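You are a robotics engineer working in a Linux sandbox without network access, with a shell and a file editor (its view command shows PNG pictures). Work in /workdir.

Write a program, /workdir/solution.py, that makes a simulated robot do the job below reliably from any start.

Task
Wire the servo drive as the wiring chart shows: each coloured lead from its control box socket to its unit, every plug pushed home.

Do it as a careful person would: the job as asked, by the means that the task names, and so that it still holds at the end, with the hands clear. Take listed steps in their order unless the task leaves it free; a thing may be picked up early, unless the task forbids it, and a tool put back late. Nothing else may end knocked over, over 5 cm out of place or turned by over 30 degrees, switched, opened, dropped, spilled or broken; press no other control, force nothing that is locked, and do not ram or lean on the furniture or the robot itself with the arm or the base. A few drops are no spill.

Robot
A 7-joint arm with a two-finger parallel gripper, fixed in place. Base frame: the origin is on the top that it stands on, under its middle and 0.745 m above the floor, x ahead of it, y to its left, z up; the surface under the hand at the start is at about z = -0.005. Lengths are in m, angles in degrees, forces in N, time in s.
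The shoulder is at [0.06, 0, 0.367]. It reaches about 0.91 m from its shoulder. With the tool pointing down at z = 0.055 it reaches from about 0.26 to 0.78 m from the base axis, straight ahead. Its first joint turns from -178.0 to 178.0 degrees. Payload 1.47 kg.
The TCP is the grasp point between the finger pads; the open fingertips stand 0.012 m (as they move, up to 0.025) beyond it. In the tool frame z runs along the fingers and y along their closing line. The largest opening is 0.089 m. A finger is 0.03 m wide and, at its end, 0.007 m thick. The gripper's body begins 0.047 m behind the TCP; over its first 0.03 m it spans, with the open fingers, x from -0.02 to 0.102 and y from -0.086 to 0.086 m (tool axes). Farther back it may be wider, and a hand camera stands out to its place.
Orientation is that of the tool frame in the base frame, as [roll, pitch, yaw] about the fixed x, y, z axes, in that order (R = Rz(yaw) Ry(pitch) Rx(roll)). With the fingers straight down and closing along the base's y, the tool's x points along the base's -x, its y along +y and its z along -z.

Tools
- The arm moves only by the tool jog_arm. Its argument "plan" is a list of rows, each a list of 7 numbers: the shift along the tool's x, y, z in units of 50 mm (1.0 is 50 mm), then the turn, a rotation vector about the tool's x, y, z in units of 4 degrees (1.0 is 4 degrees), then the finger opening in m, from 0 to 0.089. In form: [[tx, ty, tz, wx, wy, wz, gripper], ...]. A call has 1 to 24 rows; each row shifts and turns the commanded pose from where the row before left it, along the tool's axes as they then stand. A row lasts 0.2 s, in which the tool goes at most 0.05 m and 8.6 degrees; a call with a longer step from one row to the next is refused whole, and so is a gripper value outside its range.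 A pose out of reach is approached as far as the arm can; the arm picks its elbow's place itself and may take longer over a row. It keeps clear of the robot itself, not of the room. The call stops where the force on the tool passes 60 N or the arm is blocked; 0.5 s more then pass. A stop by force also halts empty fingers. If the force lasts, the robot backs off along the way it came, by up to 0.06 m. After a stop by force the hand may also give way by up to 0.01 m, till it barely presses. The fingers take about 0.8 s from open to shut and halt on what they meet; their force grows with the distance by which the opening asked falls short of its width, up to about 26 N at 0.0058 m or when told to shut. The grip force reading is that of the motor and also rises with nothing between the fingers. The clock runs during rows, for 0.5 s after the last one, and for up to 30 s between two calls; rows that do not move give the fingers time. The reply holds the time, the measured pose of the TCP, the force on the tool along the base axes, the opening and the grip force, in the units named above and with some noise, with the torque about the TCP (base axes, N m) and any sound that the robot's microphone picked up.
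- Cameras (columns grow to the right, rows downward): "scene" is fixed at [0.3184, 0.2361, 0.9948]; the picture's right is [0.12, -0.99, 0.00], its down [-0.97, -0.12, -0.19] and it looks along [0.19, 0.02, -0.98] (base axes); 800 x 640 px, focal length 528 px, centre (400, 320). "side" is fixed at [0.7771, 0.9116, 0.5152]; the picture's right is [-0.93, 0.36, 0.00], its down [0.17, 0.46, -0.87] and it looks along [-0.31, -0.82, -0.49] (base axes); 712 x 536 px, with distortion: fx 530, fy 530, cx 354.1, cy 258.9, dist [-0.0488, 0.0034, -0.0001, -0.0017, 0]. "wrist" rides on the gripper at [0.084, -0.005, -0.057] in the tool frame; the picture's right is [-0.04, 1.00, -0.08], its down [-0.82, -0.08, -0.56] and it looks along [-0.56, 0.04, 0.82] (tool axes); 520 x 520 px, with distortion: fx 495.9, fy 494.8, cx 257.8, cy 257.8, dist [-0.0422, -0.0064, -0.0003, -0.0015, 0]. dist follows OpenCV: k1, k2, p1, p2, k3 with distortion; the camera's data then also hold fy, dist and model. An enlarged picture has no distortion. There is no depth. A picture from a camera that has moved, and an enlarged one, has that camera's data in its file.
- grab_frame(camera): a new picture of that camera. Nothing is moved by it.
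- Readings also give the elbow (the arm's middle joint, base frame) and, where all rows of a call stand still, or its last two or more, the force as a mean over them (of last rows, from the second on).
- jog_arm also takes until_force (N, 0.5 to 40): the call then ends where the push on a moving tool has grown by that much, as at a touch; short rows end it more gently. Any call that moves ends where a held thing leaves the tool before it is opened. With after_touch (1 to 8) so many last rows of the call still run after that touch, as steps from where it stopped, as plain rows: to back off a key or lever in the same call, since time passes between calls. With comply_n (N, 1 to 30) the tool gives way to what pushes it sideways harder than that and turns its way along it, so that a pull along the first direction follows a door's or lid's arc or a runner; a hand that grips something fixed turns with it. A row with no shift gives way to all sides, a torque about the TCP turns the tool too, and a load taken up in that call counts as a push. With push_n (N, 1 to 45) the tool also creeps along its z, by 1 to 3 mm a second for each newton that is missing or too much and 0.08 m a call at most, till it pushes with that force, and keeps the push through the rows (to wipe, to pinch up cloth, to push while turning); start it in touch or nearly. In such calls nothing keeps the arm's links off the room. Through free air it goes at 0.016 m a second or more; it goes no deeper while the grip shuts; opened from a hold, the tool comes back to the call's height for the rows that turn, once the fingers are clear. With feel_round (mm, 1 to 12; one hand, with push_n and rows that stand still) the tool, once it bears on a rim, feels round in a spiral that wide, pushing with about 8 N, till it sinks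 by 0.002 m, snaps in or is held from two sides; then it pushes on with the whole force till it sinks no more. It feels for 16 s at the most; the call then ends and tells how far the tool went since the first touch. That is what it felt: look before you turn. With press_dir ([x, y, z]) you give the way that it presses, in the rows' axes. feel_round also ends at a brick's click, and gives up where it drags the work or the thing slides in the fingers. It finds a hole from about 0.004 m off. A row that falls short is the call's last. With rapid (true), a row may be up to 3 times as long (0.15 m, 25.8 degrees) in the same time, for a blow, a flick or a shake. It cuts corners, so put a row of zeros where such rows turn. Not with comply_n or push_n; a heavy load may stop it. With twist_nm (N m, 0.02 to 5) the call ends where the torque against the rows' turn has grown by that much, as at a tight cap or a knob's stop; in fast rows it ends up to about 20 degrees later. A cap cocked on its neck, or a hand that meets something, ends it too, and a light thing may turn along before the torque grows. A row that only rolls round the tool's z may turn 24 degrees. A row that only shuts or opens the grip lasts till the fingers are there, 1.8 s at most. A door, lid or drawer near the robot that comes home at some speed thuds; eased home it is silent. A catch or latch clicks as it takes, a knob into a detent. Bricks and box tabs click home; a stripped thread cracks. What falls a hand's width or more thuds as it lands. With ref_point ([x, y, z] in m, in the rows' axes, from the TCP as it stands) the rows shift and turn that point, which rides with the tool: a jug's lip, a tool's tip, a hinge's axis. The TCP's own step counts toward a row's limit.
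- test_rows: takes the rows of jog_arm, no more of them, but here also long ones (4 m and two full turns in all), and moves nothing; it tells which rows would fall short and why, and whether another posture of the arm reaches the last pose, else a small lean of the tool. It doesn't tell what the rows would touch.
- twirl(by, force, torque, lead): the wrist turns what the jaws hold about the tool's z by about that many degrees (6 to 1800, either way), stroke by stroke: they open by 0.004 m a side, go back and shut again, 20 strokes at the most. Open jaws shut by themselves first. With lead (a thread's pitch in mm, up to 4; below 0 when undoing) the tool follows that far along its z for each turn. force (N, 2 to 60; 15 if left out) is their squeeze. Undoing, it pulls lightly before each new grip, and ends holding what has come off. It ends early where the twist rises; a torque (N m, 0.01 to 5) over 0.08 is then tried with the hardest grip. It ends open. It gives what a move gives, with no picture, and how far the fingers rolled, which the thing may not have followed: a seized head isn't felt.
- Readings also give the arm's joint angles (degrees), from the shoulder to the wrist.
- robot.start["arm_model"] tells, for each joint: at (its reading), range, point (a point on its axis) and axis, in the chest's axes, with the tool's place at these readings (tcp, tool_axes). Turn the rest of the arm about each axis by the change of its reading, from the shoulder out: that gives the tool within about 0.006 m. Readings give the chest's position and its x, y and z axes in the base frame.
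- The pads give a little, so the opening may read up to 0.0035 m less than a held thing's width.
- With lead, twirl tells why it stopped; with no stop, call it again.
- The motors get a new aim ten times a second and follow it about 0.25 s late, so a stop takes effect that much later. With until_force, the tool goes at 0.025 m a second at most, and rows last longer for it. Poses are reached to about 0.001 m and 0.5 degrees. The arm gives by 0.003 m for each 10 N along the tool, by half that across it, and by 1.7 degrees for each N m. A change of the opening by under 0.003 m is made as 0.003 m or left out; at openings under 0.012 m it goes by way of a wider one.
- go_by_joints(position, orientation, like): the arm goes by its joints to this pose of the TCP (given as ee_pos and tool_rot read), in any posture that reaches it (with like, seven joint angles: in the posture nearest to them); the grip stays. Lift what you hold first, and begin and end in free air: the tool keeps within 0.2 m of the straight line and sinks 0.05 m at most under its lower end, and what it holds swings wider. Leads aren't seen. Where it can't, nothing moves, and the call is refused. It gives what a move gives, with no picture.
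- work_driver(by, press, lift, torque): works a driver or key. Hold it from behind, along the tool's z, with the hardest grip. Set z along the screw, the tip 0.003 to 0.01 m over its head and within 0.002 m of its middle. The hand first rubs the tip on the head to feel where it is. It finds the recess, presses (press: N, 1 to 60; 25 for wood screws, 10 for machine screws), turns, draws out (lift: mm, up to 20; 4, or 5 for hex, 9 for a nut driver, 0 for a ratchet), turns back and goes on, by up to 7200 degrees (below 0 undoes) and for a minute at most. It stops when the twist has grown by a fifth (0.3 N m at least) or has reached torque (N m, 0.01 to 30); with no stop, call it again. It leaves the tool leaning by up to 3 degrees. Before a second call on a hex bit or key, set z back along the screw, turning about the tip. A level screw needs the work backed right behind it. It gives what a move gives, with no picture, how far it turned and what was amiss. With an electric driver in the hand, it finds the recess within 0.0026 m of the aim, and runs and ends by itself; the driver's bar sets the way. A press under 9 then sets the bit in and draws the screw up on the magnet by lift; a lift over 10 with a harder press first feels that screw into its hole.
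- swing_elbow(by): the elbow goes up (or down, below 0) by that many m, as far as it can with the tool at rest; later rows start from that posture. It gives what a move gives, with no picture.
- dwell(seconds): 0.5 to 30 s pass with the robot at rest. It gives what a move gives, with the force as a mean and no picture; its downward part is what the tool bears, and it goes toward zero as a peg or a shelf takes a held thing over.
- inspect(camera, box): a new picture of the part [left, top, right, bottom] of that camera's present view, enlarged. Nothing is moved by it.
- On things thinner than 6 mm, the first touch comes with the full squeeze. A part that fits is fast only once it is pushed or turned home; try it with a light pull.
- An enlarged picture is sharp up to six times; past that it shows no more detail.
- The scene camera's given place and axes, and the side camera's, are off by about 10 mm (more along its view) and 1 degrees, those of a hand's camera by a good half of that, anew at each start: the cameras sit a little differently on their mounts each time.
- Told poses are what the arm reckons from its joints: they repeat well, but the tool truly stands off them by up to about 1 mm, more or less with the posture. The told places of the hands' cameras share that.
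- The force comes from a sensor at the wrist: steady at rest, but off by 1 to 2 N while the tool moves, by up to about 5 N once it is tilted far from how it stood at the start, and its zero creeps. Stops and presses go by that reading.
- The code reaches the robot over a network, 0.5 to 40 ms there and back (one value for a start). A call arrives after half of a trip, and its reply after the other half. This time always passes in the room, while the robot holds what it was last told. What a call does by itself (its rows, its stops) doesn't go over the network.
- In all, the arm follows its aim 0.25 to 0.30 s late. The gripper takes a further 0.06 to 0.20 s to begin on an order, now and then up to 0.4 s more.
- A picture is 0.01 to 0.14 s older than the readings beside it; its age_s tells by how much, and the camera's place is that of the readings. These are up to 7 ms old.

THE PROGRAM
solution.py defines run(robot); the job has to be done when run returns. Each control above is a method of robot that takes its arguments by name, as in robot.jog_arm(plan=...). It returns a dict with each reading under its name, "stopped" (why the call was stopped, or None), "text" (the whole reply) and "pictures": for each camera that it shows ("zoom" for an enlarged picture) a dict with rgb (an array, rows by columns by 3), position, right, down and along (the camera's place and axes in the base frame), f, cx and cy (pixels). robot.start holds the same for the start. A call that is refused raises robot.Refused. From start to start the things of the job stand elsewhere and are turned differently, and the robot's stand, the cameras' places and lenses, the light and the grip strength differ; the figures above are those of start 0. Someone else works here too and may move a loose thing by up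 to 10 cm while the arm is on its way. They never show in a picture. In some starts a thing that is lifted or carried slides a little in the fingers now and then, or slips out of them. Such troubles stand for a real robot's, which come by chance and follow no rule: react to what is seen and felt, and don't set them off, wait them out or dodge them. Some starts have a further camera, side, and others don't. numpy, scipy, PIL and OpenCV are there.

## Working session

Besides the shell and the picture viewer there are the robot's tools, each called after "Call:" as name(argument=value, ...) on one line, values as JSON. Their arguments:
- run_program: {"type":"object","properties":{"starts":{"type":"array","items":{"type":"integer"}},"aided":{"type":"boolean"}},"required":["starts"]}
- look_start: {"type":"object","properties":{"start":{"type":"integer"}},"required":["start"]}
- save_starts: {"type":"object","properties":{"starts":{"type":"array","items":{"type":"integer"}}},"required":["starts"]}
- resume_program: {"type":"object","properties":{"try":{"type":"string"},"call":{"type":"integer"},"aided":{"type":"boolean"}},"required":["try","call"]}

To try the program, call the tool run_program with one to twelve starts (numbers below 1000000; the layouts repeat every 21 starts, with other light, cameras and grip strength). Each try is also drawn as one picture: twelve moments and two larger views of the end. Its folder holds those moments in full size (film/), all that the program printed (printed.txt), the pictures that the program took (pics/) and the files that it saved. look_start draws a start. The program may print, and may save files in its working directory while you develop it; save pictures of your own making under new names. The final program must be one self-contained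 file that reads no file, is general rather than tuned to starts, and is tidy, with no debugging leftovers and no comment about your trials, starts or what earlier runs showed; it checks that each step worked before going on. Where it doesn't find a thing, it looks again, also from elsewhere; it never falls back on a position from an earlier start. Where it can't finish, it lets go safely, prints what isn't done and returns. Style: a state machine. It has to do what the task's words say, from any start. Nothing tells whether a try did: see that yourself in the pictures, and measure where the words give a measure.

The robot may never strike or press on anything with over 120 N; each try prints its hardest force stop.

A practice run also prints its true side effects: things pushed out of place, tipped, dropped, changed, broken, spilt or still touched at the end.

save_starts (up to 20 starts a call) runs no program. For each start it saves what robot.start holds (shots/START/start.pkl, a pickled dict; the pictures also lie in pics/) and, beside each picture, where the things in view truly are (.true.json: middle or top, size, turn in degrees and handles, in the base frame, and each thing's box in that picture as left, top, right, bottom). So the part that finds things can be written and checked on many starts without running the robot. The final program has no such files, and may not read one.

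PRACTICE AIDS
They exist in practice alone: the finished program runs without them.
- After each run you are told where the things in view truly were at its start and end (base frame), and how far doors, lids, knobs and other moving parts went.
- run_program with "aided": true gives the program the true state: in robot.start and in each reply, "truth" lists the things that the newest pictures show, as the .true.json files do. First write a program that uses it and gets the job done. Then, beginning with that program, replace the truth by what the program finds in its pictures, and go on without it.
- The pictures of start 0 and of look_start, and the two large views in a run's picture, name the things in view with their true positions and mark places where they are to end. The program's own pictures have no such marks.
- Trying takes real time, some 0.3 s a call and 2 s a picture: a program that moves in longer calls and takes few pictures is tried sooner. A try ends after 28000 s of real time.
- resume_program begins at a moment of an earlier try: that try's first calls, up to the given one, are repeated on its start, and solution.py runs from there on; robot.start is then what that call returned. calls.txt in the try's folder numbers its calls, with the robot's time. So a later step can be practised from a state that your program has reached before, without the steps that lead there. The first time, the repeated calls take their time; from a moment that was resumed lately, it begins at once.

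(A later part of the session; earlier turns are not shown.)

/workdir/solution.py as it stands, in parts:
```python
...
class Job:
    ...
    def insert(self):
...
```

```bash
cd /workdir && cat src/g_plan.py
```

```text
# ------------------------------------------------------------------------------------------------- what to do

@dataclass(frozen=True)
class Move:
    """The hand grips a lead and takes it along a way: by a plug into a socket, or by its cable to a better place."""
    colour: str
    grip: Pose
    opening: float
    way: tuple
    cost: float
    plug: Plug = None
    socket: int = None


class Planner:
    """Finds the next move for the leads as they lie on the table.

    The leads are wired one after the other, and of each the end that is farther from the robot goes first. The other
    plug then swings out to the robot's side, where the wrist can turn it back without twisting the cable. A lead
    that lies badly for this, or would catch on another one, is first taken by its cable and laid out anew.
    """

    def __init__(self, job, table):
        self.job, self.table = job, table
        self.arm, self.row, self.room, self.near = job.arm, job.row, job.room, job.near
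        self.loops = [self.loop(colour) for colour in job.wiring if not job.open_sockets(colour)]

    def loop(self, colour):
        """The box that a lead takes up once it is wired."""
        left, right = sorted(self.row.local(self.job.sockets[socket])[0] for socket in self.job.wiring[colour])
        depth = BODY + BOOT + (CABLE_LENGTH - 0.57 * (right - left)) / 2
        return self.row, (left, -depth, -1), (right, 0, 1)

    def anchor(self, socket):
        """The place on the table under the tail of the plug in a socket."""
        return self.row.world([self.row.local(self.job.sockets[socket])[0], -BODY - BOOT, 0])

    def others(self, colour):
        return self.table.points([other for other in COLOURS if other != colour])

    def fits(self, pose, opening):
        return self.arm.reaches(pose) and self.room.clearance([pose], opening) > 0.0025

    def awkward(self, place):
        """By how much a place is too near to the robot or too far from it to be handy."""
        distance = gap(place, self.arm.shoulder)
        return max(0.0, 0.3 - distance, distance - 0.65)

    def hand_at(self, place, attitude, height, opening=0.0, ahead=0.0):
        """The pose that has the place between the fingers, ahead of their middle, and their tips at a height."""
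        pose = attitude.placing([-ahead, 0, TIP], place)
        lowest = min(pose.world(corners(*box))[:, 2].min() for box in finger_boxes(opening)[:2])
        return pose.shifted(pose.axes[:, 2] * (self.room.table + height - lowest) / pose.axes[2, 2])

    @staticmethod
    def in_jaws(points, pose, half_width):
        local = pose.local(points)
        return bool(np.any((abs(local[:, 0]) < 0.0175) & (abs(local[:, 1]) < half_width)))

    # Plugging in.

    def seat_pose(self, plug, grip, socket):
        """The pose that has the gripped plug home, rolled no more than it has to be."""
        front = grip.local(plug.frame.origin + plug.length / 2 * toward(grip.heading))
        for roll in sorted(range(-55, 56, 5), key=abs):
            pose = Pose(grip.at, self.row.heading, grip.lean, roll).placing(front, self.job.sockets[socket])
            if self.arm.reaches(pose, 0.016) and self.fits(pose, 0.022):
                return pose
        return None

    def plug_in(self, plug, socket):
        """The best move that takes this plug to this socket, or None."""
        outward = self.near * (60 if socket == self.job.wiring[plug.colour][0] else -90)
        heading = self.row.heading + outward + wrap(plug.frame.heading - self.row.heading - outward)
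        plugs = np.reshape([other.outline() for other in self.table.plugs if other is not plug], (-1, 3))
        cables = self.others(plug.colour)
        least_lean = LEAN if socket < 4 else UNIT_LEAN
        moves = []
        for skew, lean, roll in product((0, -8, 8, -16, 16), (least_lean, least_lean + 7), (0, -7, 7)):
            cost = abs(skew) / 8 + (lean - least_lean) / 5 + abs(roll) / 3
            opening = 0.024 + 0.0005 * abs(skew)
            attitude = Pose(plug.frame.origin, heading + skew, lean, roll)
            grip = self.hand_at(plug.frame.origin, attitude, 0.0007, opening, 0.009)
            if self.in_jaws(cables, grip, opening / 2 + 0.008):
                grip, cost = self.hand_at(plug.frame.origin, attitude, 0.004, opening, 0.009), cost + 12
            if not self.in_jaws(plugs, grip, opening / 2 + 0.012):
                moves.append(Move(plug.colour, grip, opening, (), cost, plug, socket))
        for move in sorted(moves, key=lambda move: move.cost):
            home = self.fits(move.grip, move.opening) and self.seat_pose(plug, move.grip, socket)
            if home:
                return replace(move, way=(home,))
        return None

    def first_end(self, colour):
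        """The move that plugs in the first end of a loose lead, if the lead lies well for that."""
        plugs, line = self.table.loose(colour), self.table.line(colour)
        if len(plugs) < 2 or distance_to(self.loops, self.table.points([colour])).min() < 0.005:
            return None
        plugs.sort(key=lambda plug: gap(plug.tail, line[0]))
        ring = np.array([plugs[0].frame.origin, *line, plugs[1].frame.origin])
        first, second = plugs if self.near * np.cross(ring, np.roll(ring, -1, 0))[:, 2].sum() > 0 else plugs[::-1]
        socket = self.job.wiring[colour][0]
        offset = second.frame.origin - self.anchor(socket)
        dragged = max(0.0, norm(offset) - CABLE_LENGTH)
        trail = second.frame.origin - np.linspace(0, dragged, 12)[:, None] * offset / norm(offset)
        if (self.near * offset @ self.row.axes[0] < 0.02 or distance_to(self.loops, trail).min() < 0.03
                or dragged > 0.03 and gap(trail, self.others(colour)) < 0.02):
            return None
        return self.plug_in(first, socket)

    def second_end(self, colour):
        """The move that plugs in the loose end of a half-wired lead, if that end is free."""
        for plug in self.table.loose(colour):
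            if distance_to(self.loops, plug.outline()).min() > 0 or self.job.laid == colour:
                return self.plug_in(plug, *self.job.open_sockets(colour))
        return None

    # Laying out anew.

    def pinch_pose(self, place, direction, near_heading):
        """The pose that pinches a stretch of cable, with the wrist turned to near that heading."""
        middle = 180 + self.arm.azimuth(place)
        headings = [middle + wrap(heading_of(way * direction) - middle) for way in (1, -1)]
        heading = min(headings, key=lambda heading: abs(heading - near_heading) + 1000 * (abs(heading - middle) > 165))
        return self.hand_at(place, Pose(place, heading), 0.0)

    def pinch(self, colour, line, wanted, near_heading):
        """The free pinch that is nearest to the wanted length along the line, and its length along it."""
        things = np.concatenate([self.others(colour)] + [plug.outline() for plug in self.table.loose(colour)])
        lengths = np.r_[0, np.cumsum(norm(np.diff(line, axis=0)))]
        pinches = []
        for i in range(1, len(line) - 1):
            pose = self.pinch_pose(line[i], line[i - 1] - line[i + 1], near_heading)
            nearby = np.concatenate([things, line[abs(lengths - lengths[i]) > 0.045]])
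            crowding = sum(self.in_jaws(nearby, pose, width) for width in (0.017, 0.022, 0.03))
            if crowding < 3 and self.fits(pose, PINCH):
                pinches.append((abs(lengths[i] - wanted) + 0.02 * crowding, pose, lengths[i]))
        return min(pinches, key=lambda pinch: pinch[0], default=(None, None, None))[1:]

    def free_place(self, colour):
        """Where the middle between a loose lead's plugs is best laid, in the row's axes."""
        others, anchor = self.others(colour), self.anchor(self.job.wiring[colour][0])

        def cost(middle):
            first, second, bight = self.row.world(middle + np.array([[-self.near * SPREAD, 0, 0],
                                                                    [self.near * SPREAD, 0, 0], [0, -0.16, 0]]))
            blocked = sum(map(self.awkward, (first, second, bight)))
            blocked += distance_to(self.loops, np.linspace(first, second, 5)).min() < 0.05
            blocked += max(0, 0.07 - self.near * (second - anchor) @ self.row.axes[0])
            crowded = sum(max(0, 0.055 - gap(plug, others)) for plug in (first, second))
            return 10 * blocked + 3 * crowded + max(0, gap(second, anchor) - CABLE_LENGTH) + 0.1 * gap(first, anchor)

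        return np.array(min(product(np.arange(-0.24, 0.25, 0.02), np.arange(-0.28, -0.09, 0.02), [0]), key=cost))

    def lay_lead(self, colour):
        """Draws a loose lead out by its middle, lifts it clear and lays it down with its plugs toward the row."""
        line = self.table.line(colour)
        across = self.row.heading - 90 * self.near
        grip, length = self.pinch(colour, line, CABLE_LENGTH / 2, across)
        if not grip:
            return None

        def hand(local, heading, height):
            places = self.row.world(local + np.arange(-15, 16)[:, None] * [0.02, 0, 0])
            place = min(places, key=lambda place: 10 * self.awkward(place) + gap(place, self.row.world(local)))
            return self.hand_at(place, Pose(place, heading), height)

        hanging = max(length, CABLE_LENGTH - length) + 0.06
        ends = self.row.local(line[[0, -1]]) * [1, 1, 0]
        trapped = distance_to(self.loops, self.table.points([colour])).min() < 0.03
        back = max(0.0, ends[:, 1].max() - (-0.24 if trapped else -0.09))
        drawn = self.row.local(grip.at) - [0, back, 0]
        drawn[1] = max(drawn[1], -0.45)
        over_ends = ends.mean(0) - [0, back + 0.03, 0]
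        middle = self.free_place(colour)
        way = [hand(drawn, grip.heading, 0.01), hand(over_ends, grip.heading, hanging)]
        way += [hand(middle + [0, ahead, 0], across, height) for ahead, height in
                ((0.04, hanging), (0.04, 0.17), (-0.08, 0.09), (-0.15, 0.004))]
        return Move(colour, grip, PINCH, tuple(way), 10 + 50 * abs(length - CABLE_LENGTH / 2))

    def lay_end(self, colour):
        """Draws the loose end of a half-wired lead out along its cable, lifts it and lays it on a free place."""
        line = self.table.line(colour)
        far, near = self.job.wiring[colour]
        anchor, side = (self.anchor(far), self.near) if far in self.job.seated else (self.anchor(near), -self.near)
        if len(line) < 3:
            return None
        if min(gap(line[-1], [plug.tail for plug in self.table.loose(colour)] or np.zeros((0, 3))), 0.02) < 0.02 or (
                not self.table.loose(colour) and gap(line[0], anchor) < gap(line[-1], anchor)):
            line = line[::-1]
        outward = self.row.heading - 90 * side
        heading = outward + wrap(heading_of(line[0] - line[min(5, len(line) - 1)]) - outward)
        grip, length = self.pinch(colour, line, 0.025, heading)
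        if not grip:
            return None
        others = self.others(colour)

        def laid(angle, radius):
            bearing = self.row.heading - side * angle
            place = anchor + min(radius, 0.85 * (CABLE_LENGTH - length)) * toward(bearing)
            turned = bearing + side * (CABLE_LENGTH - radius) * 450
            plug = place + (length + 0.025) * toward(turned)
            pose = self.hand_at(place, Pose(place, turned + 180 * round((grip.heading - heading) / 180)), 0.006)
            cost = self.awkward(plug) + max(0, 0.04 - distance_to(self.loops + self.room.bodies, plug))
            cost = 10 * cost + 3 * max(0, 0.05 - gap(plug, others)) + 2 * max(0, 0.04 - gap(place, grip.at))
            return cost + abs(angle - 140) / 5000 + (not self.fits(pose, PINCH)) * 100, pose

        goal = min((laid(*choice) for choice in product(range(105, 200, 10), (0.16, 0.21, 0.26))), key=lambda c: c[0])[1]
        inward = (anchor - 0.05 * self.row.axes[1] - grip.at) * [1, 1, 0]
        drawn = grip.shifted(0.05 * inward / norm(inward) + 0.01 * UP)
        over_goal = goal.shifted(0.2 * (anchor - goal.at) + 0.1 * UP)
        return Move(colour, grip, PINCH, (drawn, drawn.shifted(0.09 * UP), over_goal, goal), 10)

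    # The choice.

    def moves(self, colour):
        """The moves for this lead, with what speaks against them as cost."""
        job = self.job
        begun = len(job.open_sockets(colour)) == 1
        plugging, laying = (self.second_end, self.lay_end) if begun else (self.first_end, self.lay_lead)
        loose = [other for other in COLOURS if other != colour and job.open_sockets(other)]
        cost = -100 * begun - 50 * (job.laid == colour)
        cost += 30 * any(self.table.lies_on(other, colour) for other in loose)
        cost += 6 * sum(distance_to([self.loop(colour)], self.table.points([other])).min(initial=1) < 0.005
                        for other in loose)
        extras = 7 * job.failures[colour], 8 * job.layings[colour]
        return [replace(move, cost=move.cost + cost + extra)
                for move, extra in zip((plugging(colour), laying(colour)), extras) if move]

    def choose(self):
        moves = [move for colour in self.job.wiring if self.job.open_sockets(colour) for move in self.moves(colour)]
        self.job.robot.note('MOVES', [(m.colour, m.socket, round(m.cost, 1)) for m in moves])
        return min(moves, key=lambda move: move.cost, default=None)
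```

```bash
cd /workdir && cat src/h_job.py src/dev.py tools/build.sh tools/ins.py
```

```text
# ----------------------------------------------------------------------------------------------------- the job

class Job:
    """The state machine. Each state is a method that returns the next state."""

    def __init__(self, robot):
        self.robot = robot
        self.arm = Arm(robot)
        self.row = self.room = self.move = None
        self.sockets = {}       # 0 to 3 on the control box and 4 to 7 on the units, each from the left
        self.labels = []
        self.wiring = {}        # for each colour, its left and its right socket
        self.seated = set()
        self.laid = None        # the colour of the lead that was last laid out anew
        self.failures, self.layings = Counter(), Counter()

    @property
    def near(self):
        """1 if the robot stands to the right of the row's middle, else -1."""
        return np.sign(self.row.local(self.arm.shoulder)[0])

    def open_sockets(self, colour):
        return [socket for socket in self.wiring[colour] if socket not in self.seated]

    def run(self):
        state = self.find_row
        troubles = 0
        while state:
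            self.robot.note('STATE', state.__name__)
            try:
                state = state()
            except Trouble as trouble:
                print(self.robot.n, state.__name__, trouble); self.robot.note('TROUBLE', trouble)
                troubles += 1
                if troubles > 8 or not self.wiring: return
                self.failures[self.move.colour] += self.move.socket is not None
                self.arm.grip(0.026)
                self.arm.move(self.arm.aim.shifted(-0.08 * self.arm.aim.axes[:, 2]))
                state = self.survey

    # Getting about.

    def travel(self, pose, **options):
        """Goes to a pose, straight or over whatever is in the way."""
        ends = [self.arm.aim, pose]
        needed = min(0.015, 0.9 * self.room.clearance(ends, self.arm.opening))
        for height in (0.0, 0.16, 0.24, 0.3):
            way = [end.shifted((height - end.at[2]) * UP) for end in ends if end.at[2] < height] + [pose]
            if self.room.clearance(self.arm.steps(way, 0.02, 10)[0], self.arm.opening) >= needed:
                return self.arm.go(*way, settle=2, **options)
        raise Trouble("there is no free way")

    def go_to_middle(self):
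        self.arm.opening = WIDE
        middle = Pose(self.row.world([0, -0.17, 0.3]), self.row.heading)
        self.travel(middle)
        if abs(self.arm.reading["joint angles"][2]) > 45:
            self.arm.swing_to(middle)

    def view_of(self, target, distance, turn=0.0, lean=0.0, roll=0.0):
        """A picture of the target, from as near to that attitude as the arm gets; None if it gets nowhere near."""
        arm = self.arm
        for tried in sorted(range(-50, 51, 5), key=lambda tried: abs(tried - roll)):
            pose = arm.looking_at(target, distance, Pose(target, self.row.heading + turn, lean, tried))
            from_base = norm((pose.world([[0, 0, 0], [0, 0, -arm.wrist_back]]) - arm.shoulder)[:, :2]).min()
            if (arm.reaches(pose, 0.025) and abs(arm.wrist_turn(pose)) < 175 and from_base > 0.27
                    and pose.at[2] > 0.08 and self.room.clearance([pose], WIDE) > 0.025):
                self.travel(pose)
                return arm.look()
        return None

    def hand_mask(self, view):
        return view.covered([self.arm.pose.world(corners(*box)) for box in finger_boxes(self.arm.width - 0.004)[:6]])

    # States that find things.

    def find_row(self):
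        arm = self.arm
        view = View(self.robot.grab_frame(camera="scene")["pictures"]["scene"])
        middle = view.eye + view.axes[2] * (BOX_HEIGHT - 0.005 - view.eye[2]) / view.axes[2, 2]
        row = find_control_box(view, middle, 1.2, 0.004, range(0, 360, 4))[1]
        azimuth = arm.azimuth(row.origin)
        self.row = row = Frame(row.origin, azimuth + (row.heading - azimuth) % 360)
        self.room = Room(row, UNIT_PLACES)
        arm.go(arm.aim.shifted(min(0, -0.03 - row.local(arm.aim.at)[1]) * row.axes[1]))
        middle = row.world([0, -0.17, 0.3])
        arm.go(Pose(middle, 180 + arm.azimuth(middle) - np.clip(arm.wrist_turn(arm.aim), -120, 120)))
        arm.swing_to(Pose(middle, row.heading))
        top = row.world([0, UNIT_DEPTH / 2, BOX_HEIGHT])
        score, self.row = find_control_box(self.view_of(top, 0.33), top, 0.36, 0.0015, row.heading + np.arange(-6, 7))
        self.room = Room(self.row, UNIT_PLACES)
        return self.measure_sockets

    def measure_sockets(self):
        sightings, self.sockets = [], {}

        def sight(numbers, across, width, height, attitude):
            target = self.row.world([across, 0, SOCKET_HEIGHT])
            view = self.view_of(target, 0.26, *attitude)
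            holes = find_holes(view, self.row, target, width, height, len(numbers)) if view else []
            if len(holes) == len(numbers):
                for number, hole in zip(numbers, holes):
                    self.sockets.setdefault(number, hole)
                    sightings.append((number, view.picture, view.project(hole)))
                self.row, self.sockets, self.arm.camera_error, self.misses = adjust(sightings, self.row, self.sockets, self.arm.camera_error)

        for attitude in ((0, 25, 0), (30, 15, -30), (30, 10, 30), (-25, 15, 30), (-25, 10, -30)):
            sight((0, 1, 2, 3), 0.0, 0.165, 0.03 if sightings else 0.04, attitude)
        near = np.sign(self.row.local(self.arm.shoulder)[0])
        for side, numbers in ((-1, (4, 5)), (1, (6, 7))):
            self.go_to_middle()
            for attitude in ((-25 * near, 22), (-15 * near, 5)) if side == near else ((0, 25), (25 * near, 25)):
                sight(numbers, 0.225 * side, 0.19, 0.016, attitude)
        self.robot.note('cal', self.arm.camera_error, self.misses.round(1), self.row, self.row.local(list(self.sockets.values())))
        self.labels = [[] for _ in range(8)]
        for number, picture, _ in sightings:
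            label = socket_label(View(picture, self.arm.camera_error), self.row, self.sockets[number], number < 4)
            if label is not None:
                self.labels[number].append(label)
        self.room = Room(self.row, [self.row.local(self.sockets[number])[0] for number in range(4, 8)])
        return self.read_chart

    def read_chart(self):
        self.go_to_middle()
        for across, distance, lean in ((0, 0.5, 52), (-0.1, 0.55, 48), (0.1, 0.55, 48), (0, 0.42, 58)):
            target = self.row.world([across, 0.16, 0.28])
            view = self.view_of(target, distance, lean=lean)
            bars = chart_bars(view, grid(target, self.row.axes[0], -UP, 0.8, 0.4, 0.001)) if view else []
            if sorted(colour for colour, _ in bars) != sorted(COLOURS):
                continue
            letters, names = chart_lines(view, bars)
            outlets, units = pair_up(letters, self.labels[:4]), pair_up(names, self.labels[4:])
            if outlets is not None and units is not None:
                for (colour, _), outlet, unit in zip(bars, outlets, units):
                    self.wiring[colour] = sorted((int(outlet), int(unit) + 4), key=lambda n: self.near * self.row.local(self.sockets[n])[0])
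                self.robot.note(self.wiring)
                return self.touch_table
        raise Trouble("the chart could not be read")

    def overview(self):
        self.go_to_middle()
        views = []
        near = np.sign(self.row.local(self.arm.shoulder)[0])
        for across in (-0.28 * near, 0.28 * near, 0):
            view = self.view_of(self.row.world([across, -0.2, 0]), 0.5, lean=-10)
            if view:
                views.append((view, self.hand_mask(view)))
        if abs(self.arm.reading["joint angles"][2]) > 45:
            self.go_to_middle()
        table = Table(views, self.row, self.room, self.row.world([0, -0.2, 0]), 1.04, 0.56)
        self.robot.draw(self, table, views)
        return table

    def touch_table(self):
        table = self.overview()
        things = np.concatenate([plug.outline() for plug in table.plugs] + list(table.cables.values()))
        spots = grid(self.row.world([0, -0.15, 0]), *self.row.axes[:2], 0.24, 0.2, 0.02).reshape(-1, 3)
        spot = max(spots, key=lambda spot: min(norm(things - spot).min(), 0.06) - 0.05 * norm(spot - self.row.origin))
        self.arm.opening = 0.02
        pose = Pose(spot + TIP * UP, self.row.heading)
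        self.travel(pose.shifted(0.015 * UP))
        self.arm.move(pose.shifted(-0.012 * UP), step=0.001, until_force=3)
        self.room.table = self.arm.pose.at[2] - TIP
        self.robot.note('table', self.room.table, self.row.origin[2], self.robot.table_z())
        self.arm.go(pose.shifted(0.1 * UP))
        return self.survey

    # States that wire.

    def survey(self):
        table = self.overview()
        if len(self.seated) == 8 or self.robot.n > 700:
            print('seated', len(self.seated))
            return None
        self.move = Planner(self, table).choose()
        if not self.move:
            print('no move; seated', self.seated)
            return None
        return self.approach

    def approach(self):
        for _ in range(3):
            move = self.move
            self.arm.opening = 0.06
            self.travel(move.grip.shifted(-0.075 * move.grip.axes[:, 2]))
            view = self.arm.look()
            planner = Planner(self, Table([(view, self.hand_mask(view))], self.row, self.room, move.grip.at, 0.24, 0.24))
            if move.plug:
                plugs = [plug for plug in planner.table.loose(move.colour) if gap(plug.frame.origin, move.plug.frame.origin) < 0.015]
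                found = plugs and planner.plug_in(plugs[0], move.socket)
            else:
                stretch = planner.table.stretch_at(move.colour, move.grip.at, 0.02)
                found = stretch and replace(move, grip=planner.pinch_pose(*stretch, move.grip.heading))
            if not found:
                self.robot.keep('lost', self, view)
                raise Trouble("the lead is not where it was, or can't be gripped")
            self.move = found
            if gap(found.grip.at, move.grip.at) < 0.008:
                return self.pick
        raise Trouble("the lead keeps moving")

    def pick(self):
        arm, move = self.arm, self.move
        arm.opening = move.opening
        arm.go(move.grip.shifted(-0.05 * move.grip.axes[:, 2]), settle=4)
        arm.move(move.grip, step=0.004, until_force=4)
        if norm(arm.pose.at - move.grip.at) > 0.005:
            raise Trouble("the fingers met something")
        arm.grip(0)
        self.robot.keep('gripped', self, arm.look())
        self.check_hold()
        return self.carry if move.plug else self.lay_out

    def check_hold(self):
        least, most = (0.012, 0.0185) if self.move.plug else (0.0008, 0.0055)
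        if not least < self.arm.width < most:
            raise Trouble(f"the fingers don't hold the lead {self.arm.width}")

    def lay_out(self):
        arm, move = self.arm, self.move
        self.layings[move.colour] += 1
        for pose in move.way:
            arm.go(pose, step=0.02, until_force=6)
            self.check_hold()
            self.robot.side('lay')
        self.laid, self.failures[move.colour] = move.colour, 0
        return self.let_go

    def carry(self):
        arm, move = self.arm, self.move
        before = move.way[0].shifted(-(PIN + 0.008) * self.row.axes[1])
        lifted = arm.aim.shifted(-0.085 * arm.aim.axes[:, 2])
        arm.go(lifted, before.shifted(-0.045 * before.axes[:, 2]), before, step=0.02, until_force=6, settle=1)
        self.robot.keep('carried', self, arm.look())
        self.check_hold()
        return self.insert

    def insert(self):
        arm, move = self.arm, self.move
        ahead, goal = self.row.axes[1], move.way[0]
        off = lambda: ((arm.pose.at - goal.at) @ self.row.axes.T * 1000).round(1)
        arm.move(arm.aim, settle=2)
        zero = arm.force
        log = []
        def press(push):
            error = arm.force - zero + push * ahead
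            arm.move(arm.aim.shifted(0.00025 * (error + (error @ ahead) * ahead)), step=0.002, settle=3)
            log.append((push, *off(), *((arm.force - zero) @ self.row.axes.T).round(1), arm.width * 1000))
        arm.sounds = ""
        arm.move(goal, step=0.002, until_force=6)
        touch = off()
        for push in (6, 8, 8, 12, 16, 20, 24, 28, 30, 30):
            press(push)
            if "snap" in arm.sounds:
                break
        for _ in range(3):
            press(0)
        self.robot.note('INSERT', move.colour, move.socket, goal.roll, touch, off(), arm.sounds)
        if "snap" not in arm.sounds:
            print('no snap', move.colour, move.socket, touch, off())
        for push in (-3, -3, 0) + (-4, -6, -8, -10, -12, -14, -17, -20) * (len(self.seated) == 7):
            press(push)
        self.robot.note(np.array(log))
        self.robot.keep('seated', self, arm.look())
        if "snap" not in arm.sounds:
            raise Trouble('no snap')
        self.seated.add(move.socket)
        self.laid, self.failures[move.colour], self.layings[move.colour] = None, 0, 0
        self.room.plugs[move.socket] = (Frame(self.sockets[move.socket], self.row.heading), (-PLUG_RADIUS, -BODY - BOOT, -PLUG_RADIUS), (PLUG_RADIUS, 0, PLUG_RADIUS))
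        return self.let_go

    def let_go(self):
        arm = self.arm
        arm.grip(0.024)
        arm.go(arm.aim.shifted(-0.06 * arm.aim.axes[:, 2]), step=0.02, until_force=5)
        return self.survey


def run(robot):
    Job(robot).run()


# ---- development only
import pickle, time, traceback
np.set_printoptions(precision=4, suppress=True, linewidth=200)
class Spy:
    def __init__(s, robot):
        s._r = robot; s.start = robot.start; s.Refused = robot.Refused; s.n = 0; s.log = []; s.f = open('trace.txt', 'w'); s.truth = robot.start.get('truth', []); s.kept = []
    def note(s, *a):
        print(*a, file=s.f, flush=True)
    def __getattr__(s, name):
        def call(**kw):
            r = getattr(s._r, name)(**kw); s.n += 1
            skip = ('t:', 'ee_pos', 'tool_rot', 'contact_force', 'torque:', 'grip_width', 'gripper_force', 'joint', 'elbow', 'chest', 'taken', 'mean force')
            extra = [l[:110] for l in r['text'].split('\n') if not l.startswith(skip)]
            opts = {k: (len(v) if k == 'plan' else v) for k, v in kw.items() if k not in ('press_dir', 'like', 'position', 'orientation')}
            s.note(' ', s.n, name, opts, *([r['t'], r['ee_pos'], r['tool_rot'], 'F', r['contact_force'], 'g', r['grip_width'], 'q', [round(q) for q in r['joint angles']]] if 'ee_pos' in r else []), extra)
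            s.log.append(dict(n=s.n, name=name, kw=kw, reply={k: v for k, v in r.items() if k != 'pictures'}))
            if r['pictures'] and 'truth' in r: s.truth = r['truth']
            return r
        return call
    def table_z(s):
        return [t['foot_top_z'][0] for t in s.truth if 'plug' in t['name']][:3]
    def keep(s, tag, job, view):
        m = job.move
        s.kept.append(dict(tag=tag, n=s.n, colour=m.colour, socket=m.socket, pose=vars(job.arm.pose), grip=vars(m.grip), way=[vars(p) for p in m.way], plug=m.plug and (m.plug.frame.origin, m.plug.frame.heading, m.plug.length), width=job.arm.width, err=job.arm.camera_error, truth=s.truth, picture=view.picture))
    def side(s, tag):
        if 'side' in s.start['pictures']:
            cv2.imwrite(f'side{s.n:04d}.png', s.grab_frame(camera='side')['pictures']['side']['rgb'][:, :, ::-1])
    def draw(s, job, table, views):
        places = grid(job.row.world([0, -0.19, job.room.table - job.row.origin[2]]), job.row.axes[0], -job.row.axes[1], 0.84, 0.56, 0.0015)
        im = np.zeros(places.shape, np.uint8); best = np.full(places.shape[:2], np.inf)
        for view, hand in views:
            off = np.where(view.shows(places) & ~view.marks(places, hand), norm(view.project(places) - view.centre), np.inf)
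            im[off < best] = view.sample(places)[off < best]; best = np.minimum(best, off)
        px = lambda p: (int((job.row.local(p)[0] + 0.42) / 0.0015), int((0.09 - job.row.local(p)[1]) / 0.0015))
        for p in table.plugs:
            cv2.line(im, px(p.frame.origin), px(p.frame.world([0, 0.035, 0])), (255, 0, 255), 1)
        for c in COLOURS:
            for q in table.line(c)[:99 * bool(job.open_sockets(c))]: cv2.circle(im, px(q), 1, (255, 255, 255), -1)
        cv2.imwrite(f'plan{s.n:04d}.png', im[:, :, ::-1])
        s.kept.append(dict(tag='table', n=s.n, row=vars(job.row), sockets=job.sockets, seated=set(job.seated), wiring=job.wiring, z=job.room.table, err=job.arm.camera_error, views=[(v.picture, h) for v, h in views], aim=vars(job.arm.aim)))
    def close(s):
        pickle.dump(s.log, open('log.pkl', 'wb')); pickle.dump(s.kept, open('kept.pkl', 'wb'))
_run = run
def run(robot):
    robot = Spy(robot)
    try: _run(robot)
    finally: robot.close()
#!/bin/sh
cd /workdir; if [ "$1" = final ]; then cat src/[a-z]_*.py > solution.py; else cat src/[a-z]_*.py src/dev.py > solution.py; fi; python -m py_compile solution.py
import sys,re
for spec in sys.argv[1:]:
    d,*idx=spec.split(':')
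    t=open(f'runs/{d}/trace.txt').read()
    for i,m in enumerate(re.finditer(r'(INSERT[^\n]*)\n(?:  \d+ [^\n]*\n)*(\[\[.*?\]\])',t,re.S)):
        print(d,i,m.group(1))
        if idx and str(i) in idx[0].split(','): print(re.sub(r' +',' ',m.group(2)))
```

```bash
cd /workdir && ls runs | tail -20; python tools/ins.py 013_start0:0,1,2,3,4,5,6,7 013_start6:0,1,2,3,4,5,6 2>/dev/null | head -220
```

```text
011_start11
011_start13
011_start15
011_start18
011_start20
011_start3
011_start33
011_start38
011_start6
011_start8
012_start0
012_start2
012_start3
012_start4
013_start0
013_start10
013_start2
013_start3
013_start4
013_start6
013_start0 0 INSERT yellow 3 0 [  0.7 -11.5   0.1] [ 0.2 -1.5  0.8] snap
[[ 6. 0.4 -11.1 0.3 0.4 -4.4 0.7 15.6]
 [ 8. 0.4 -11.1 0.3 1.4 -7.8 3.6 15.6]
 [ 8. 0.5 -10.9 0.6 0.6 -6.6 1.3 15.6]
 [ 12. 0.4 -8. 0.9 -0.4 -5. 0.4 15.6]
 [ 16. 0.2 -6.7 0.9 0.8 -11.9 3. 15.6]
 [ 20. 0.4 -5.4 0.8 0.5 -16.2 3.1 15.6]
 [ 24. 0.4 -1.3 1.1 -0.1 -15.6 0.8 15.6]
 [ 0. 0.3 -1.3 0.9 -2.1 -3.2 -5.1 15.6]
 [ 0. 0.2 -1.4 0.9 -2. -2.1 -4.1 15.6]
 [ 0. 0.2 -1.5 0.8 -0.4 -2.7 -1.9 15.6]
 [ -3. 0.2 -1.5 0.7 -1.2 2.3 -4.2 15.6]
 [ -3. 0.2 -1.6 0.6 0.7 2.8 -1.9 15.6]
 [ 0. 0.1 -1.9 0.4 1.1 2.3 1.1 15.6]]
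013_start0 1 INSERT yellow 6 -25 [ -0.6 -10.5  -0.2] [-0.9 -1.   0.3] snap
[[ 6. -0.6 -10.3 -0.1 -0.8 -4.3 1.8 15.6]
 [ 8. -0.8 -10.2 0. 0.3 -7.8 3.8 15.6]
 [ 8. -0.8 -10.1 0.1 -0.1 -7. 1.5 15.6]
 [ 12. -0.7 -7.3 0.5 -1.1 -6.6 0.6 15.6]
 [ 16. -1. -6.2 0.6 0. -13. 1.6 15.6]
 [ 20. -1. -5.3 0.6 0.7 -17.6 3.6 15.6]
 [ 24. -0.8 -0.8 0.7 -0.6 -14.7 0.4 15.6]
 [ 0. -0.6 -0.8 0.6 -2.7 -1.6 -6.4 15.6]
 [ 0. -0.8 -0.9 0.4 -1.2 -2.7 -2. 15.6]
 [ 0. -0.9 -1. 0.3 0.2 1.1 -3.1 15.6]
 [ -3. -1. -1. 0.2 1.6 1.4 -0.1 15.6]
 [ -3. -0.8 -1.1 0.5 0.6 2.9 -0.9 15.6]
 [ 0. -0.7 -1. 0.6 0.6 0.4 0.4 15.6]]
013_start0 2 INSERT blue 5 25 [  0.9 -10.4   0.8] [ 1.5 -0.5  1.7] snap
[[ 6. 0.9 -10.2 0.9 2.3 -3.8 1.7 15.6]
 [ 8. 0.9 -10.1 1.1 1.9 -5.5 2.1 15.6]
 [ 8. 1.6 -8.4 1.7 -0.1 -4.4 0.4 15.6]
 [ 12. 1.2 -6.2 1.7 2.5 -7.3 2.7 15.6]
 [ 16. 1.3 -5.2 1.8 2.5 -10.3 1.7 15.6]
 [ 20. 1.4 -4.1 2. 3.5 -14.2 2.8 15.6]
 [ 24. 1.7 -0.3 2.1 1.5 -14.1 1.2 15.6]
 [ 0. 1.8 -0.4 1.9 -4.4 -5.7 -3. 15.6]
 [ 0. 1.6 -0.5 1.8 -3.6 -3.7 -2.9 15.6]
 [ 0. 1.5 -0.5 1.7 -2.4 -1.8 -1.7 15.6]
 [ -3. 1.4 -0.6 1.6 -2.5 -0.3 -2. 15.6]
 [ -3. 1.1 -0.8 1.5 -1.7 1.6 -0.6 15.6]
 [ 0. 1.1 -0.8 1.6 -0. 0.1 0.5 15.6]]
013_start0 3 INSERT blue 1 0 [ 0.2 -4.9 -0.2] [0.3 1.  0.1] snap
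[[ 6. 0.3 -4.9 -0.1 -0.1 -3. 0.9 15.6]
 [ 8. 0.3 -4.7 -0.1 1.4 -6.8 2.8 15.6]
 [ 8. 0.3 -4.6 0. 0.6 -6.3 1. 15.6]
 [ 12. 0.4 -3.8 0.1 0.8 -9.1 1.9 15.6]
 [ 16. 0.4 -3. 0.1 1.6 -12.5 3.4 15.6]
 [ 20. 0.4 1.2 0.4 -0. -10.8 0.6 15.6]
 [ 0. 0.4 1.1 0.3 -2. -3.6 -2.6 15.6]
 [ 0. 0.4 1.1 0.2 -2.7 -1.6 -3.5 15.6]
 [ 0. 0.3 1. 0.1 -0.4 -2.5 -1.7 15.6]
 [ -3. 0.3 0.9 0.1 -2. 1.2 -3.7 15.6]
 [ -3. 0.3 0.9 0. -0.7 2. -1.5 15.6]
 [ 0. 0.3 0.9 0. -0.7 2.2 -1.5 15.6]]
013_start0 4 INSERT red 4 25 [ -0.6 -11.9   1.1] [ 0.8 -1.5  1. ] snap
[[ 6. 0. -11.1 1.3 0.5 -2.3 0.3 15.6]
 [ 8. -0. -11. 1.4 3.8 -6.2 2.1 15.6]
 [ 8. 0.1 -10.7 1.3 2.5 -6.4 1.6 15.6]
 [ 12. 0.6 -7.6 0.7 0.5 -5.4 0.1 15.6]
 [ 16. 0.5 -6.1 1. 4.1 -10.5 2.4 15.6]
 [ 20. 0.6 -5.5 1.3 5.5 -14.3 3.7 15.6]
 [ 24. 0.9 -1.1 1.3 1.6 -14. 1.4 15.6]
 [ 0. 1.1 -1.2 1.1 -6.7 -4.5 -3.5 15.6]
 [ 0. 0.9 -1.4 1.1 -2.9 -3.4 -2.3 15.6]
 [ 0. 0.8 -1.5 1. -2.5 -2.3 -1.6 15.6]
 [ -3. 0.7 -1.6 0.9 -1.4 -0.1 -2. 15.6]
 [ -3. 0.7 -1.6 0.9 -2.2 1.9 -3.1 15.6]
 [ 0. 0.8 -1.6 0.9 1.9 1.2 -0.1 15.6]]
013_start0 5 INSERT red 0 0 [-0.2 -8.7 -0.4] [-0.1 -0.3 -0.3] snap
[[ 6. -0.2 -8.8 -0.4 1.1 -4.1 1.9 16. ]
 [ 8. -0.1 -8.5 -0.3 0.8 -5.2 0.9 16. ]
 [ 8. 0. -6.6 0. -0. -5.4 0.5 16. ]
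 [ 12. -0.1 -5.7 0. 1.8 -8. 1.7 16. ]
 [ 16. -0.3 -4.7 0.1 2.8 -12.2 2.7 16. ]
 [ 20. -0.1 -0.2 0. 0.9 -10.7 1.2 16. ]
 [ 0. 0. -0.2 -0.1 -3.3 -4.1 -3.4 16. ]
 [ 0. -0.1 -0.3 -0.2 -2.2 -2.1 -2. 16. ]
 [ 0. -0.1 -0.3 -0.3 -0.6 -1.2 -0.5 16. ]
 [ -3. -0.2 -0.4 -0.4 -1.3 2. -0.8 16. ]
 [ -3. -0.1 -0.5 -0.4 -1.3 2.1 -0.8 16. ]
 [ 0. -0.3 -0.5 -0.4 1.3 1.4 0.5 16. ]]
013_start0 6 INSERT green 2 0 [  0.5 -11.7  -0.5] [ 0.4 -2.2  0.2] snap
[[ 6. 0.4 -11.6 -0.4 0.6 -4.8 2.1 15.6]
 [ 8. 0.4 -11.5 -0.2 0.4 -6.1 1.2 15.6]
 [ 8. 0.3 -10.5 0. -0.4 -6.3 0.8 15.6]
 [ 12. 0.2 -9.8 -0.1 0. -8.9 2. 15.6]
 [ 16. -0. -7.6 0.1 1.6 -11.7 3.2 15.6]
 [ 20. -0. -6.9 0.2 1.8 -14.9 3.1 15.6]
 [ 24. 0.2 -5.9 0.3 2.4 -19.6 3.9 15.6]
 [ 28. 0.5 -2. 0.5 0.6 -18.3 0.6 15.6]
 [ 0. 0.5 -2.1 0.4 -3.4 -4.8 -6.1 15.6]
 [ 0. 0.4 -2.2 0.2 -1.3 -3.6 -2.9 15.6]
 [ 0. 0.4 -2.2 0.2 -1.3 -2. -4.3 15.6]
 [ -3. 0.4 -2.4 0. -1.7 1.7 -4.5 15.6]
 [ -3. 0.4 -2.5 0. -0.7 2.4 -1.9 15.6]
 [ 0. -0.1 -2.4 -0.2 2.1 0.8 2.3 15.6]]
013_start0 7 INSERT green 7 -25 [-0.8 -8.  -0. ] [-1.  -3.2 -0. ] snap
[[ 6. -0.8 -7.9 0.1 -0.8 -5.9 2.3 15.6]
 [ 8. -0.7 -7.8 0.3 -1.9 -6.5 0.4 15.6]
 [ 8. -0.8 -7.6 0.3 -1.3 -7.5 0.6 15.6]
 [ 12. -0.8 -5.4 0.6 -1.1 -7.1 0.3 15.6]
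 [ 16. -0.9 -3. 0.3 -0.5 -12. 2.8 15.6]
 [ 0. -0.9 -3. 0.3 0.5 -2.2 -5.4 15.6]
 [ 0. -1. -3. 0.2 2.1 -2.4 -3.5 15.6]
 [ 0. -1. -3.2 -0. 1.9 0.8 -2.5 15.6]
 [ -3. -1.1 -3.2 -0.1 1.5 1.5 -0.4 15.6]
 [ -3. -1.1 -3.2 -0.1 1.5 1.5 -0.5 15.6]
 [ 0. -1.1 -3.2 -0.1 1.5 1.5 -0.5 15.6]
 [ -4. -1. -3.3 -0.1 0.7 2.7 -1.1 15.6]
 [ -6. -0.8 -3.4 -0. -0. 6. -2.8 15.6]
 [ -8. -1. -4. -0.1 1.1 6.5 -0.5 15.6]
 [-10. -0.8 -5.5 -0.1 0.4 6.5 -0.1 15.6]
 [-12. -1. -12.1 -0.4 -0.5 1.9 2.8 15.6]
 [-14. 0. -20.5 -1.1 -0.2 0. 0.3 15.6]
 [-17. -0.2 -29. -1.4 -0.3 0. 0.2 15.6]
 [-20. 0.4 -39.5 -2. -0.1 -0.2 0.1 15.6]]
013_start6 0 INSERT blue 1 0 [ -0.6 -12.6   1.3] [-0.9 -2.9  2.1] snap
[[ 6. -0.7 -12.6 1.4 -0.8 -4. 2.2 16. ]
 [ 8. -0.7 -12.5 1.5 -1.6 -7.6 3.6 16. ]
 [ 8. -1.1 -10.8 2. 0.3 -4.9 0.4 16. ]
 [ 12. -0.8 -8.7 2. -0.8 -7.9 2.6 16. ]
 [ 16. -1. -8.1 2.2 -1.1 -11.2 2.9 16. ]
 [ 20. -1.1 -6.7 2.4 -1.4 -15.6 4.4 16. ]
 [ 24. -1.1 -2.6 2.6 0.1 -16.1 2.3 16. ]
 [ 0. -1.1 -2.8 2.3 4.2 -2.9 -5.7 16. ]
 [ 0. -1. -2.8 2.2 1.8 -2.1 -3.6 16. ]
 [ 0. -0.9 -2.9 2.1 1.7 -2.2 -2.3 16. ]
 [ -3. -1. -2.7 1.9 1.2 2.1 -3.6 16. ]
 [ -3. -0.9 -2.8 1.8 0.9 3.6 -1.9 16. ]
 [ 0. -0.7 -2.8 1.8 -2.3 -0.4 2.8 16. ]]
013_start6 1 INSERT blue 5 -25 [ -0.5 -17.6  -0.2] [-1.  -6.9  1.2] snap
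[[ 6. -0.6 -18. -0.5 -1.2 -5.2 2.8 16. ]
 [ 8. -0.7 -16.9 0.5 -0.9 -5.3 2.5 16. ]
 [ 8. -1. -15.3 1. -0.2 -5.6 1.6 16. ]
 [ 12. -1.1 -13.1 1.4 -0.6 -5.3 1.5 16. ]
 [ 16. -1.4 -11.7 1.3 -1.7 -11.8 3. 16. ]
 [ 20. -1.3 -8.8 1.6 -1.5 -14.5 3.7 16. ]
 [ 24. -1.6 -6.6 1.6 0.3 -17.6 2.6 16. ]
 [ 0. -1.2 -6.8 1.4 2. -3.7 -5.1 16. ]
 [ 0. -1.1 -6.9 1.2 1.5 -2.2 -4.6 16. ]
 [ 0. -1. -6.9 1.2 -0.3 -2.8 -2.4 16. ]
 [ -3. -0.9 -7. 1. -0.3 2.9 -2.2 16. ]
 [ -3. -1. -7. 1. -0.1 2.8 -2.3 16. ]
 [ 0. -0.8 -7. 1. -1.2 2. -0.9 16. ]]
013_start6 2 INSERT red 0 0 [ -0.2 -10.2   2.7] [-0.4 -0.3  3.1] snap
[[ 6. -0.3 -10.1 2.7 -0.9 -3.5 1.9 16. ]
 [ 8. -0.2 -10. 2.8 -1.7 -6.7 3.4 16. ]
 [ 8. -0.6 -6.4 3.2 0.2 -3.4 -0.1 16. ]
 [ 12. -0.3 -4.9 3.4 -0. -7.4 0.9 16. ]
 [ 16. -0.3 -1.9 3.2 -0.9 -9.1 1.4 16. ]
 [ 20. -0.4 -0.2 3.2 -1.1 -15.4 3.7 16. ]
 [ 0. -0.4 -0.3 3.2 2. -2.8 -3.9 16. ]
 [ 0. -0.4 -0.3 3.1 2.2 -0.9 -3.7 16. ]
 [ 0. -0.4 -0.3 3.1 0.9 -0.2 -3. 16. ]
 [ -3. -0.2 -0.4 2.9 -0.8 2.3 -1. 16. ]
 [ -3. -0.2 -0.4 2.9 -0.8 2.5 -1. 16. ]
 [ 0. -0.2 -0.5 2.9 -0.9 0.8 1.6 16. ]]
013_start6 3 INSERT red 4 25 [  1.  -12.3   1.4] [ 1.5 -2.   2.2] snap
[[ 6. 0.9 -12. 1.7 2.2 -5.2 2.4 16. ]
 [ 8. 1. -10.2 2.2 1.6 -4.9 2.2 16. ]
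 [ 8. 1.3 -8.4 2.3 1.1 -4.6 1.4 16. ]
 [ 12. 1.3 -7.1 2.2 1.3 -8.8 2.9 16. ]
 [ 16. 1.2 -4.8 2.3 1.6 -10.7 1.3 16. ]
 [ 20. 1.3 -1.9 2.5 1.9 -13.9 2.3 16. ]
 [ 0. 1.5 -1.9 2.4 -1.3 -0.7 -5.7 16. ]
 [ 0. 1.5 -2. 2.3 -2.2 -3.9 -0.4 16. ]
 [ 0. 1.5 -2. 2.2 -2.7 0.8 -1.5 16. ]
 [ -3. 1.4 -2.1 2.1 -2. 4. -2.9 16. ]
 [ -3. 1.4 -2.1 2. -1.2 2.2 1.1 16. ]
 [ 0. 1.3 -2.1 2. 0.8 2.3 1.5 16. ]]
013_start6 4 INSERT green 7 -25 [ -0.7 -11.1   1.8] [-1.1 -1.4  2.4] snap
[[ 6. -0.9 -11. 1.8 -0. -3.4 2.3 16. ]
 [ 8. -1. -10.8 2. 0.2 -5.4 1.6 16. ]
 [ 8. -0.9 -10.8 2. -1. -6.7 2.2 16. ]
 [ 12. -0.7 -10.7 2.4 -2.2 -9.1 3.1 16. ]
 [ 16. -1. -7.1 2.4 0.5 -7.7 1.2 16. ]
 [ 20. -1. -5.7 2.4 -3.8 -13.9 3.5 16. ]
 [ 24. -1.1 -2.8 3. -3.3 -15.4 3.3 16. ]
 [ 28. -1.2 -1.1 2.8 -3.2 -20.2 3.4 16. ]
 [ 0. -1.4 -1.2 2.6 5.8 -8.1 -2.6 16. ]
 [ 0. -1.2 -1.3 2.4 5.5 -3.8 -2.1 16. ]
 [ 0. -1.1 -1.4 2.4 4.8 -2.7 -2.1 16. ]
 [ -3. -0.9 -1.6 2.3 2.7 -1. -0.9 16. ]
 [ -3. -0.7 -1.7 2.3 -1.3 0.2 -1. 16. ]
 [ 0. -0.6 -1.7 2.3 -2.5 1.1 -2.1 16. ]]
013_start6 5 INSERT yellow 6 -25 [  0.7 -10.7   1. ] [ 0.3 -1.8  1.4] snap
[[ 6. 0.6 -10.7 0.8 -1. -3. 0.8 16.5]
 [ 8. 0.4 -10.4 1. -0.8 -4.9 0.9 16.5]
 [ 8. 0.4 -10.3 1.1 -1.9 -6.2 1.5 16.5]
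 [ 12. 0. -7.3 1.4 0. -6.2 0.4 16.5]
 [ 16. 0.3 -6.1 1.5 -3.6 -10.6 3. 16.5]
 [ 20. 0.1 -4.8 1.9 -1.4 -13.6 1.7 16.5]
 [ 24. 0. -1.5 1.8 -1.1 -14.7 1.6 16.5]
 [ 0. 0.1 -1.6 1.6 3.7 -6.8 -1.6 16.5]
 [ 0. 0.3 -1.7 1.5 4.3 -3.3 -2.4 16.5]
 [ 0. 0.3 -1.8 1.4 2.5 -2. -1.8 16.5]
 [ -3. 0.4 -2. 1.3 2.7 -0.8 -0.8 16.5]
 [ -3. 0.6 -2. 1.2 0.4 1.8 -0.1 16.5]
 [ 0. 0.6 -2. 1.2 -0.1 1.3 0. 16.5]]
013_start6 6 INSERT yellow 3 0 [  0.4 -12.6  -0.8] [-1.2 -5.7  2. ] 
[[ 6. -0. -12.4 -0.2 -0.6 -3.4 -0.2 16. ]
 [ 8. 0.3 -12.3 -0.6 -0.9 -5.9 1.1 16. ]
 [ 8. 0.2 -12.3 -0.4 -0.3 -7.2 0.1 16. ]
 [ 12. 0.1 -12.2 -0.3 -0.8 -9.6 0.9 16. ]
 [ 16. 0.2 -12.1 -0.3 -2.6 -13.4 2.6 16. ]
 [ 20. 0.3 -12.1 -0.4 -3.1 -17.3 3.6 16. ]
 [ 24. 0.1 -11.9 -0.2 -1.9 -19.6 2.3 16. ]
 [ 28. 0. -11.7 -0. -2.1 -25.1 3.6 16. ]
 [ 30. -0. -11.7 0.2 -1.9 -27.3 2.6 16. ]
 [ 30. -0.2 -11.5 0.3 -0.7 -28.1 0.8 16. ]
 [ 0. -1.5 -5.6 2.2 3.2 -4.9 -3.4 16. ]
 [ 0. -1.4 -5.7 2.1 3.6 -2.8 -3.5 16. ]
 [ 0. -1.2 -5.7 2. 1.3 -2.4 -1.1 16. ]
 [ -3. -1.3 -5.8 1.8 2.9 1.8 -2.2 16. ]
 [ -3. -1.1 -5.8 1.8 1.7 2.2 -1.7 16. ]
 [ 0. -1.1 -5.8 1.8 -1.1 2. 1.8 16. ]]
```

View /workdir/start0/pics/000_side.png

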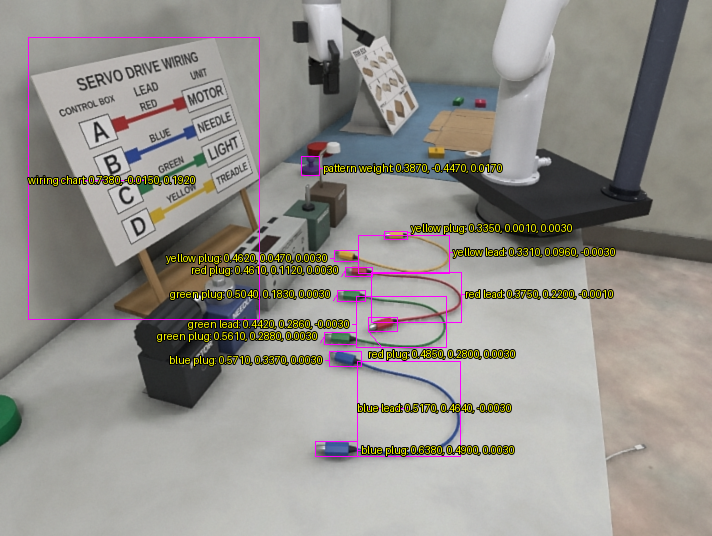

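```bash
cd /workdir && cat tools/load.py tools/montage.py; cat > /tmp/inh.py <<'E'
import sys,pickle,numpy as np,cv2
sys.path.insert(0,'/workdir')
import solution as S
ims=[]
for d in sys.argv[1:]:
    K=pickle.load(open(f'runs/{d}/kept.pkl','rb'))
    for k in K:
        if k['tag']=='carried':
            im=np.ascontiguousarray(k['picture']['rgb'][:,:,::-1]).copy()
            cv2.putText(im,f"{d} {k['n']} s{k['socket']} l{k['grip']['lean']}",(5,20),0,.6,(255,0,255),2)
            ims.append(im)
ims=ims[:16]
while len(ims)%4: ims.append(ims[0]*0)
M=np.vstack([np.hstack(ims[i:i+4]) for i in range(0,len(ims),4)])
cv2.imwrite('/tmp/m.png',cv2.resize(M,None,fx=.75,fy=.75,interpolation=cv2.INTER_AREA))
E
python /tmp/inh.py 013_start0 013_start6
```

```text
import sys,glob,pickle,json
sys.path.insert(0,'/workdir/tools')
for f in sorted(glob.glob('/workdir/src/[a-z]_*.py')): exec(compile(open(f).read(),f,'exec'))
from montage import montage
np.set_printoptions(precision=4,suppress=True,linewidth=200)
def loadpic(path):
    d=json.load(open(path[:-4]+'.json')); d['rgb']=cv2.imread(path)[:,:,::-1].copy(); return d
import sys, cv2, numpy as np
def montage(files, out, cols, scale=1.0, labels=None):
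    ims=[]
    for i,f in enumerate(files):
        im=cv2.imread(f) if isinstance(f,str) else f.copy()
        if scale!=1: im=cv2.resize(im,None,fx=scale,fy=scale,interpolation=cv2.INTER_AREA if scale<1 else cv2.INTER_CUBIC)
        if labels: cv2.putText(im,str(labels[i]),(5,20),0,0.6,(0,0,255),2)
        ims.append(im)
    h=max(i.shape[0] for i in ims); w=max(i.shape[1] for i in ims)
    rows=(len(ims)+cols-1)//cols
    M=np.zeros((rows*h,cols*w,3),np.uint8)
    for k,im in enumerate(ims):
        if im.ndim==2: im=cv2.cvtColor(im,cv2.COLOR_GRAY2BGR)
        M[k//cols*h:k//cols*h+im.shape[0],k%cols*w:k%cols*w+im.shape[1]]=im
    cv2.imwrite(out,M)
if __name__=='__main__':
    montage(sys.argv[4:],sys.argv[1],int(sys.argv[2]),float(sys.argv[3]),[f.split('/')[-1][:-4] if 'runs' in f else f.split('/')[1] for f in sys.argv[4:]])
```

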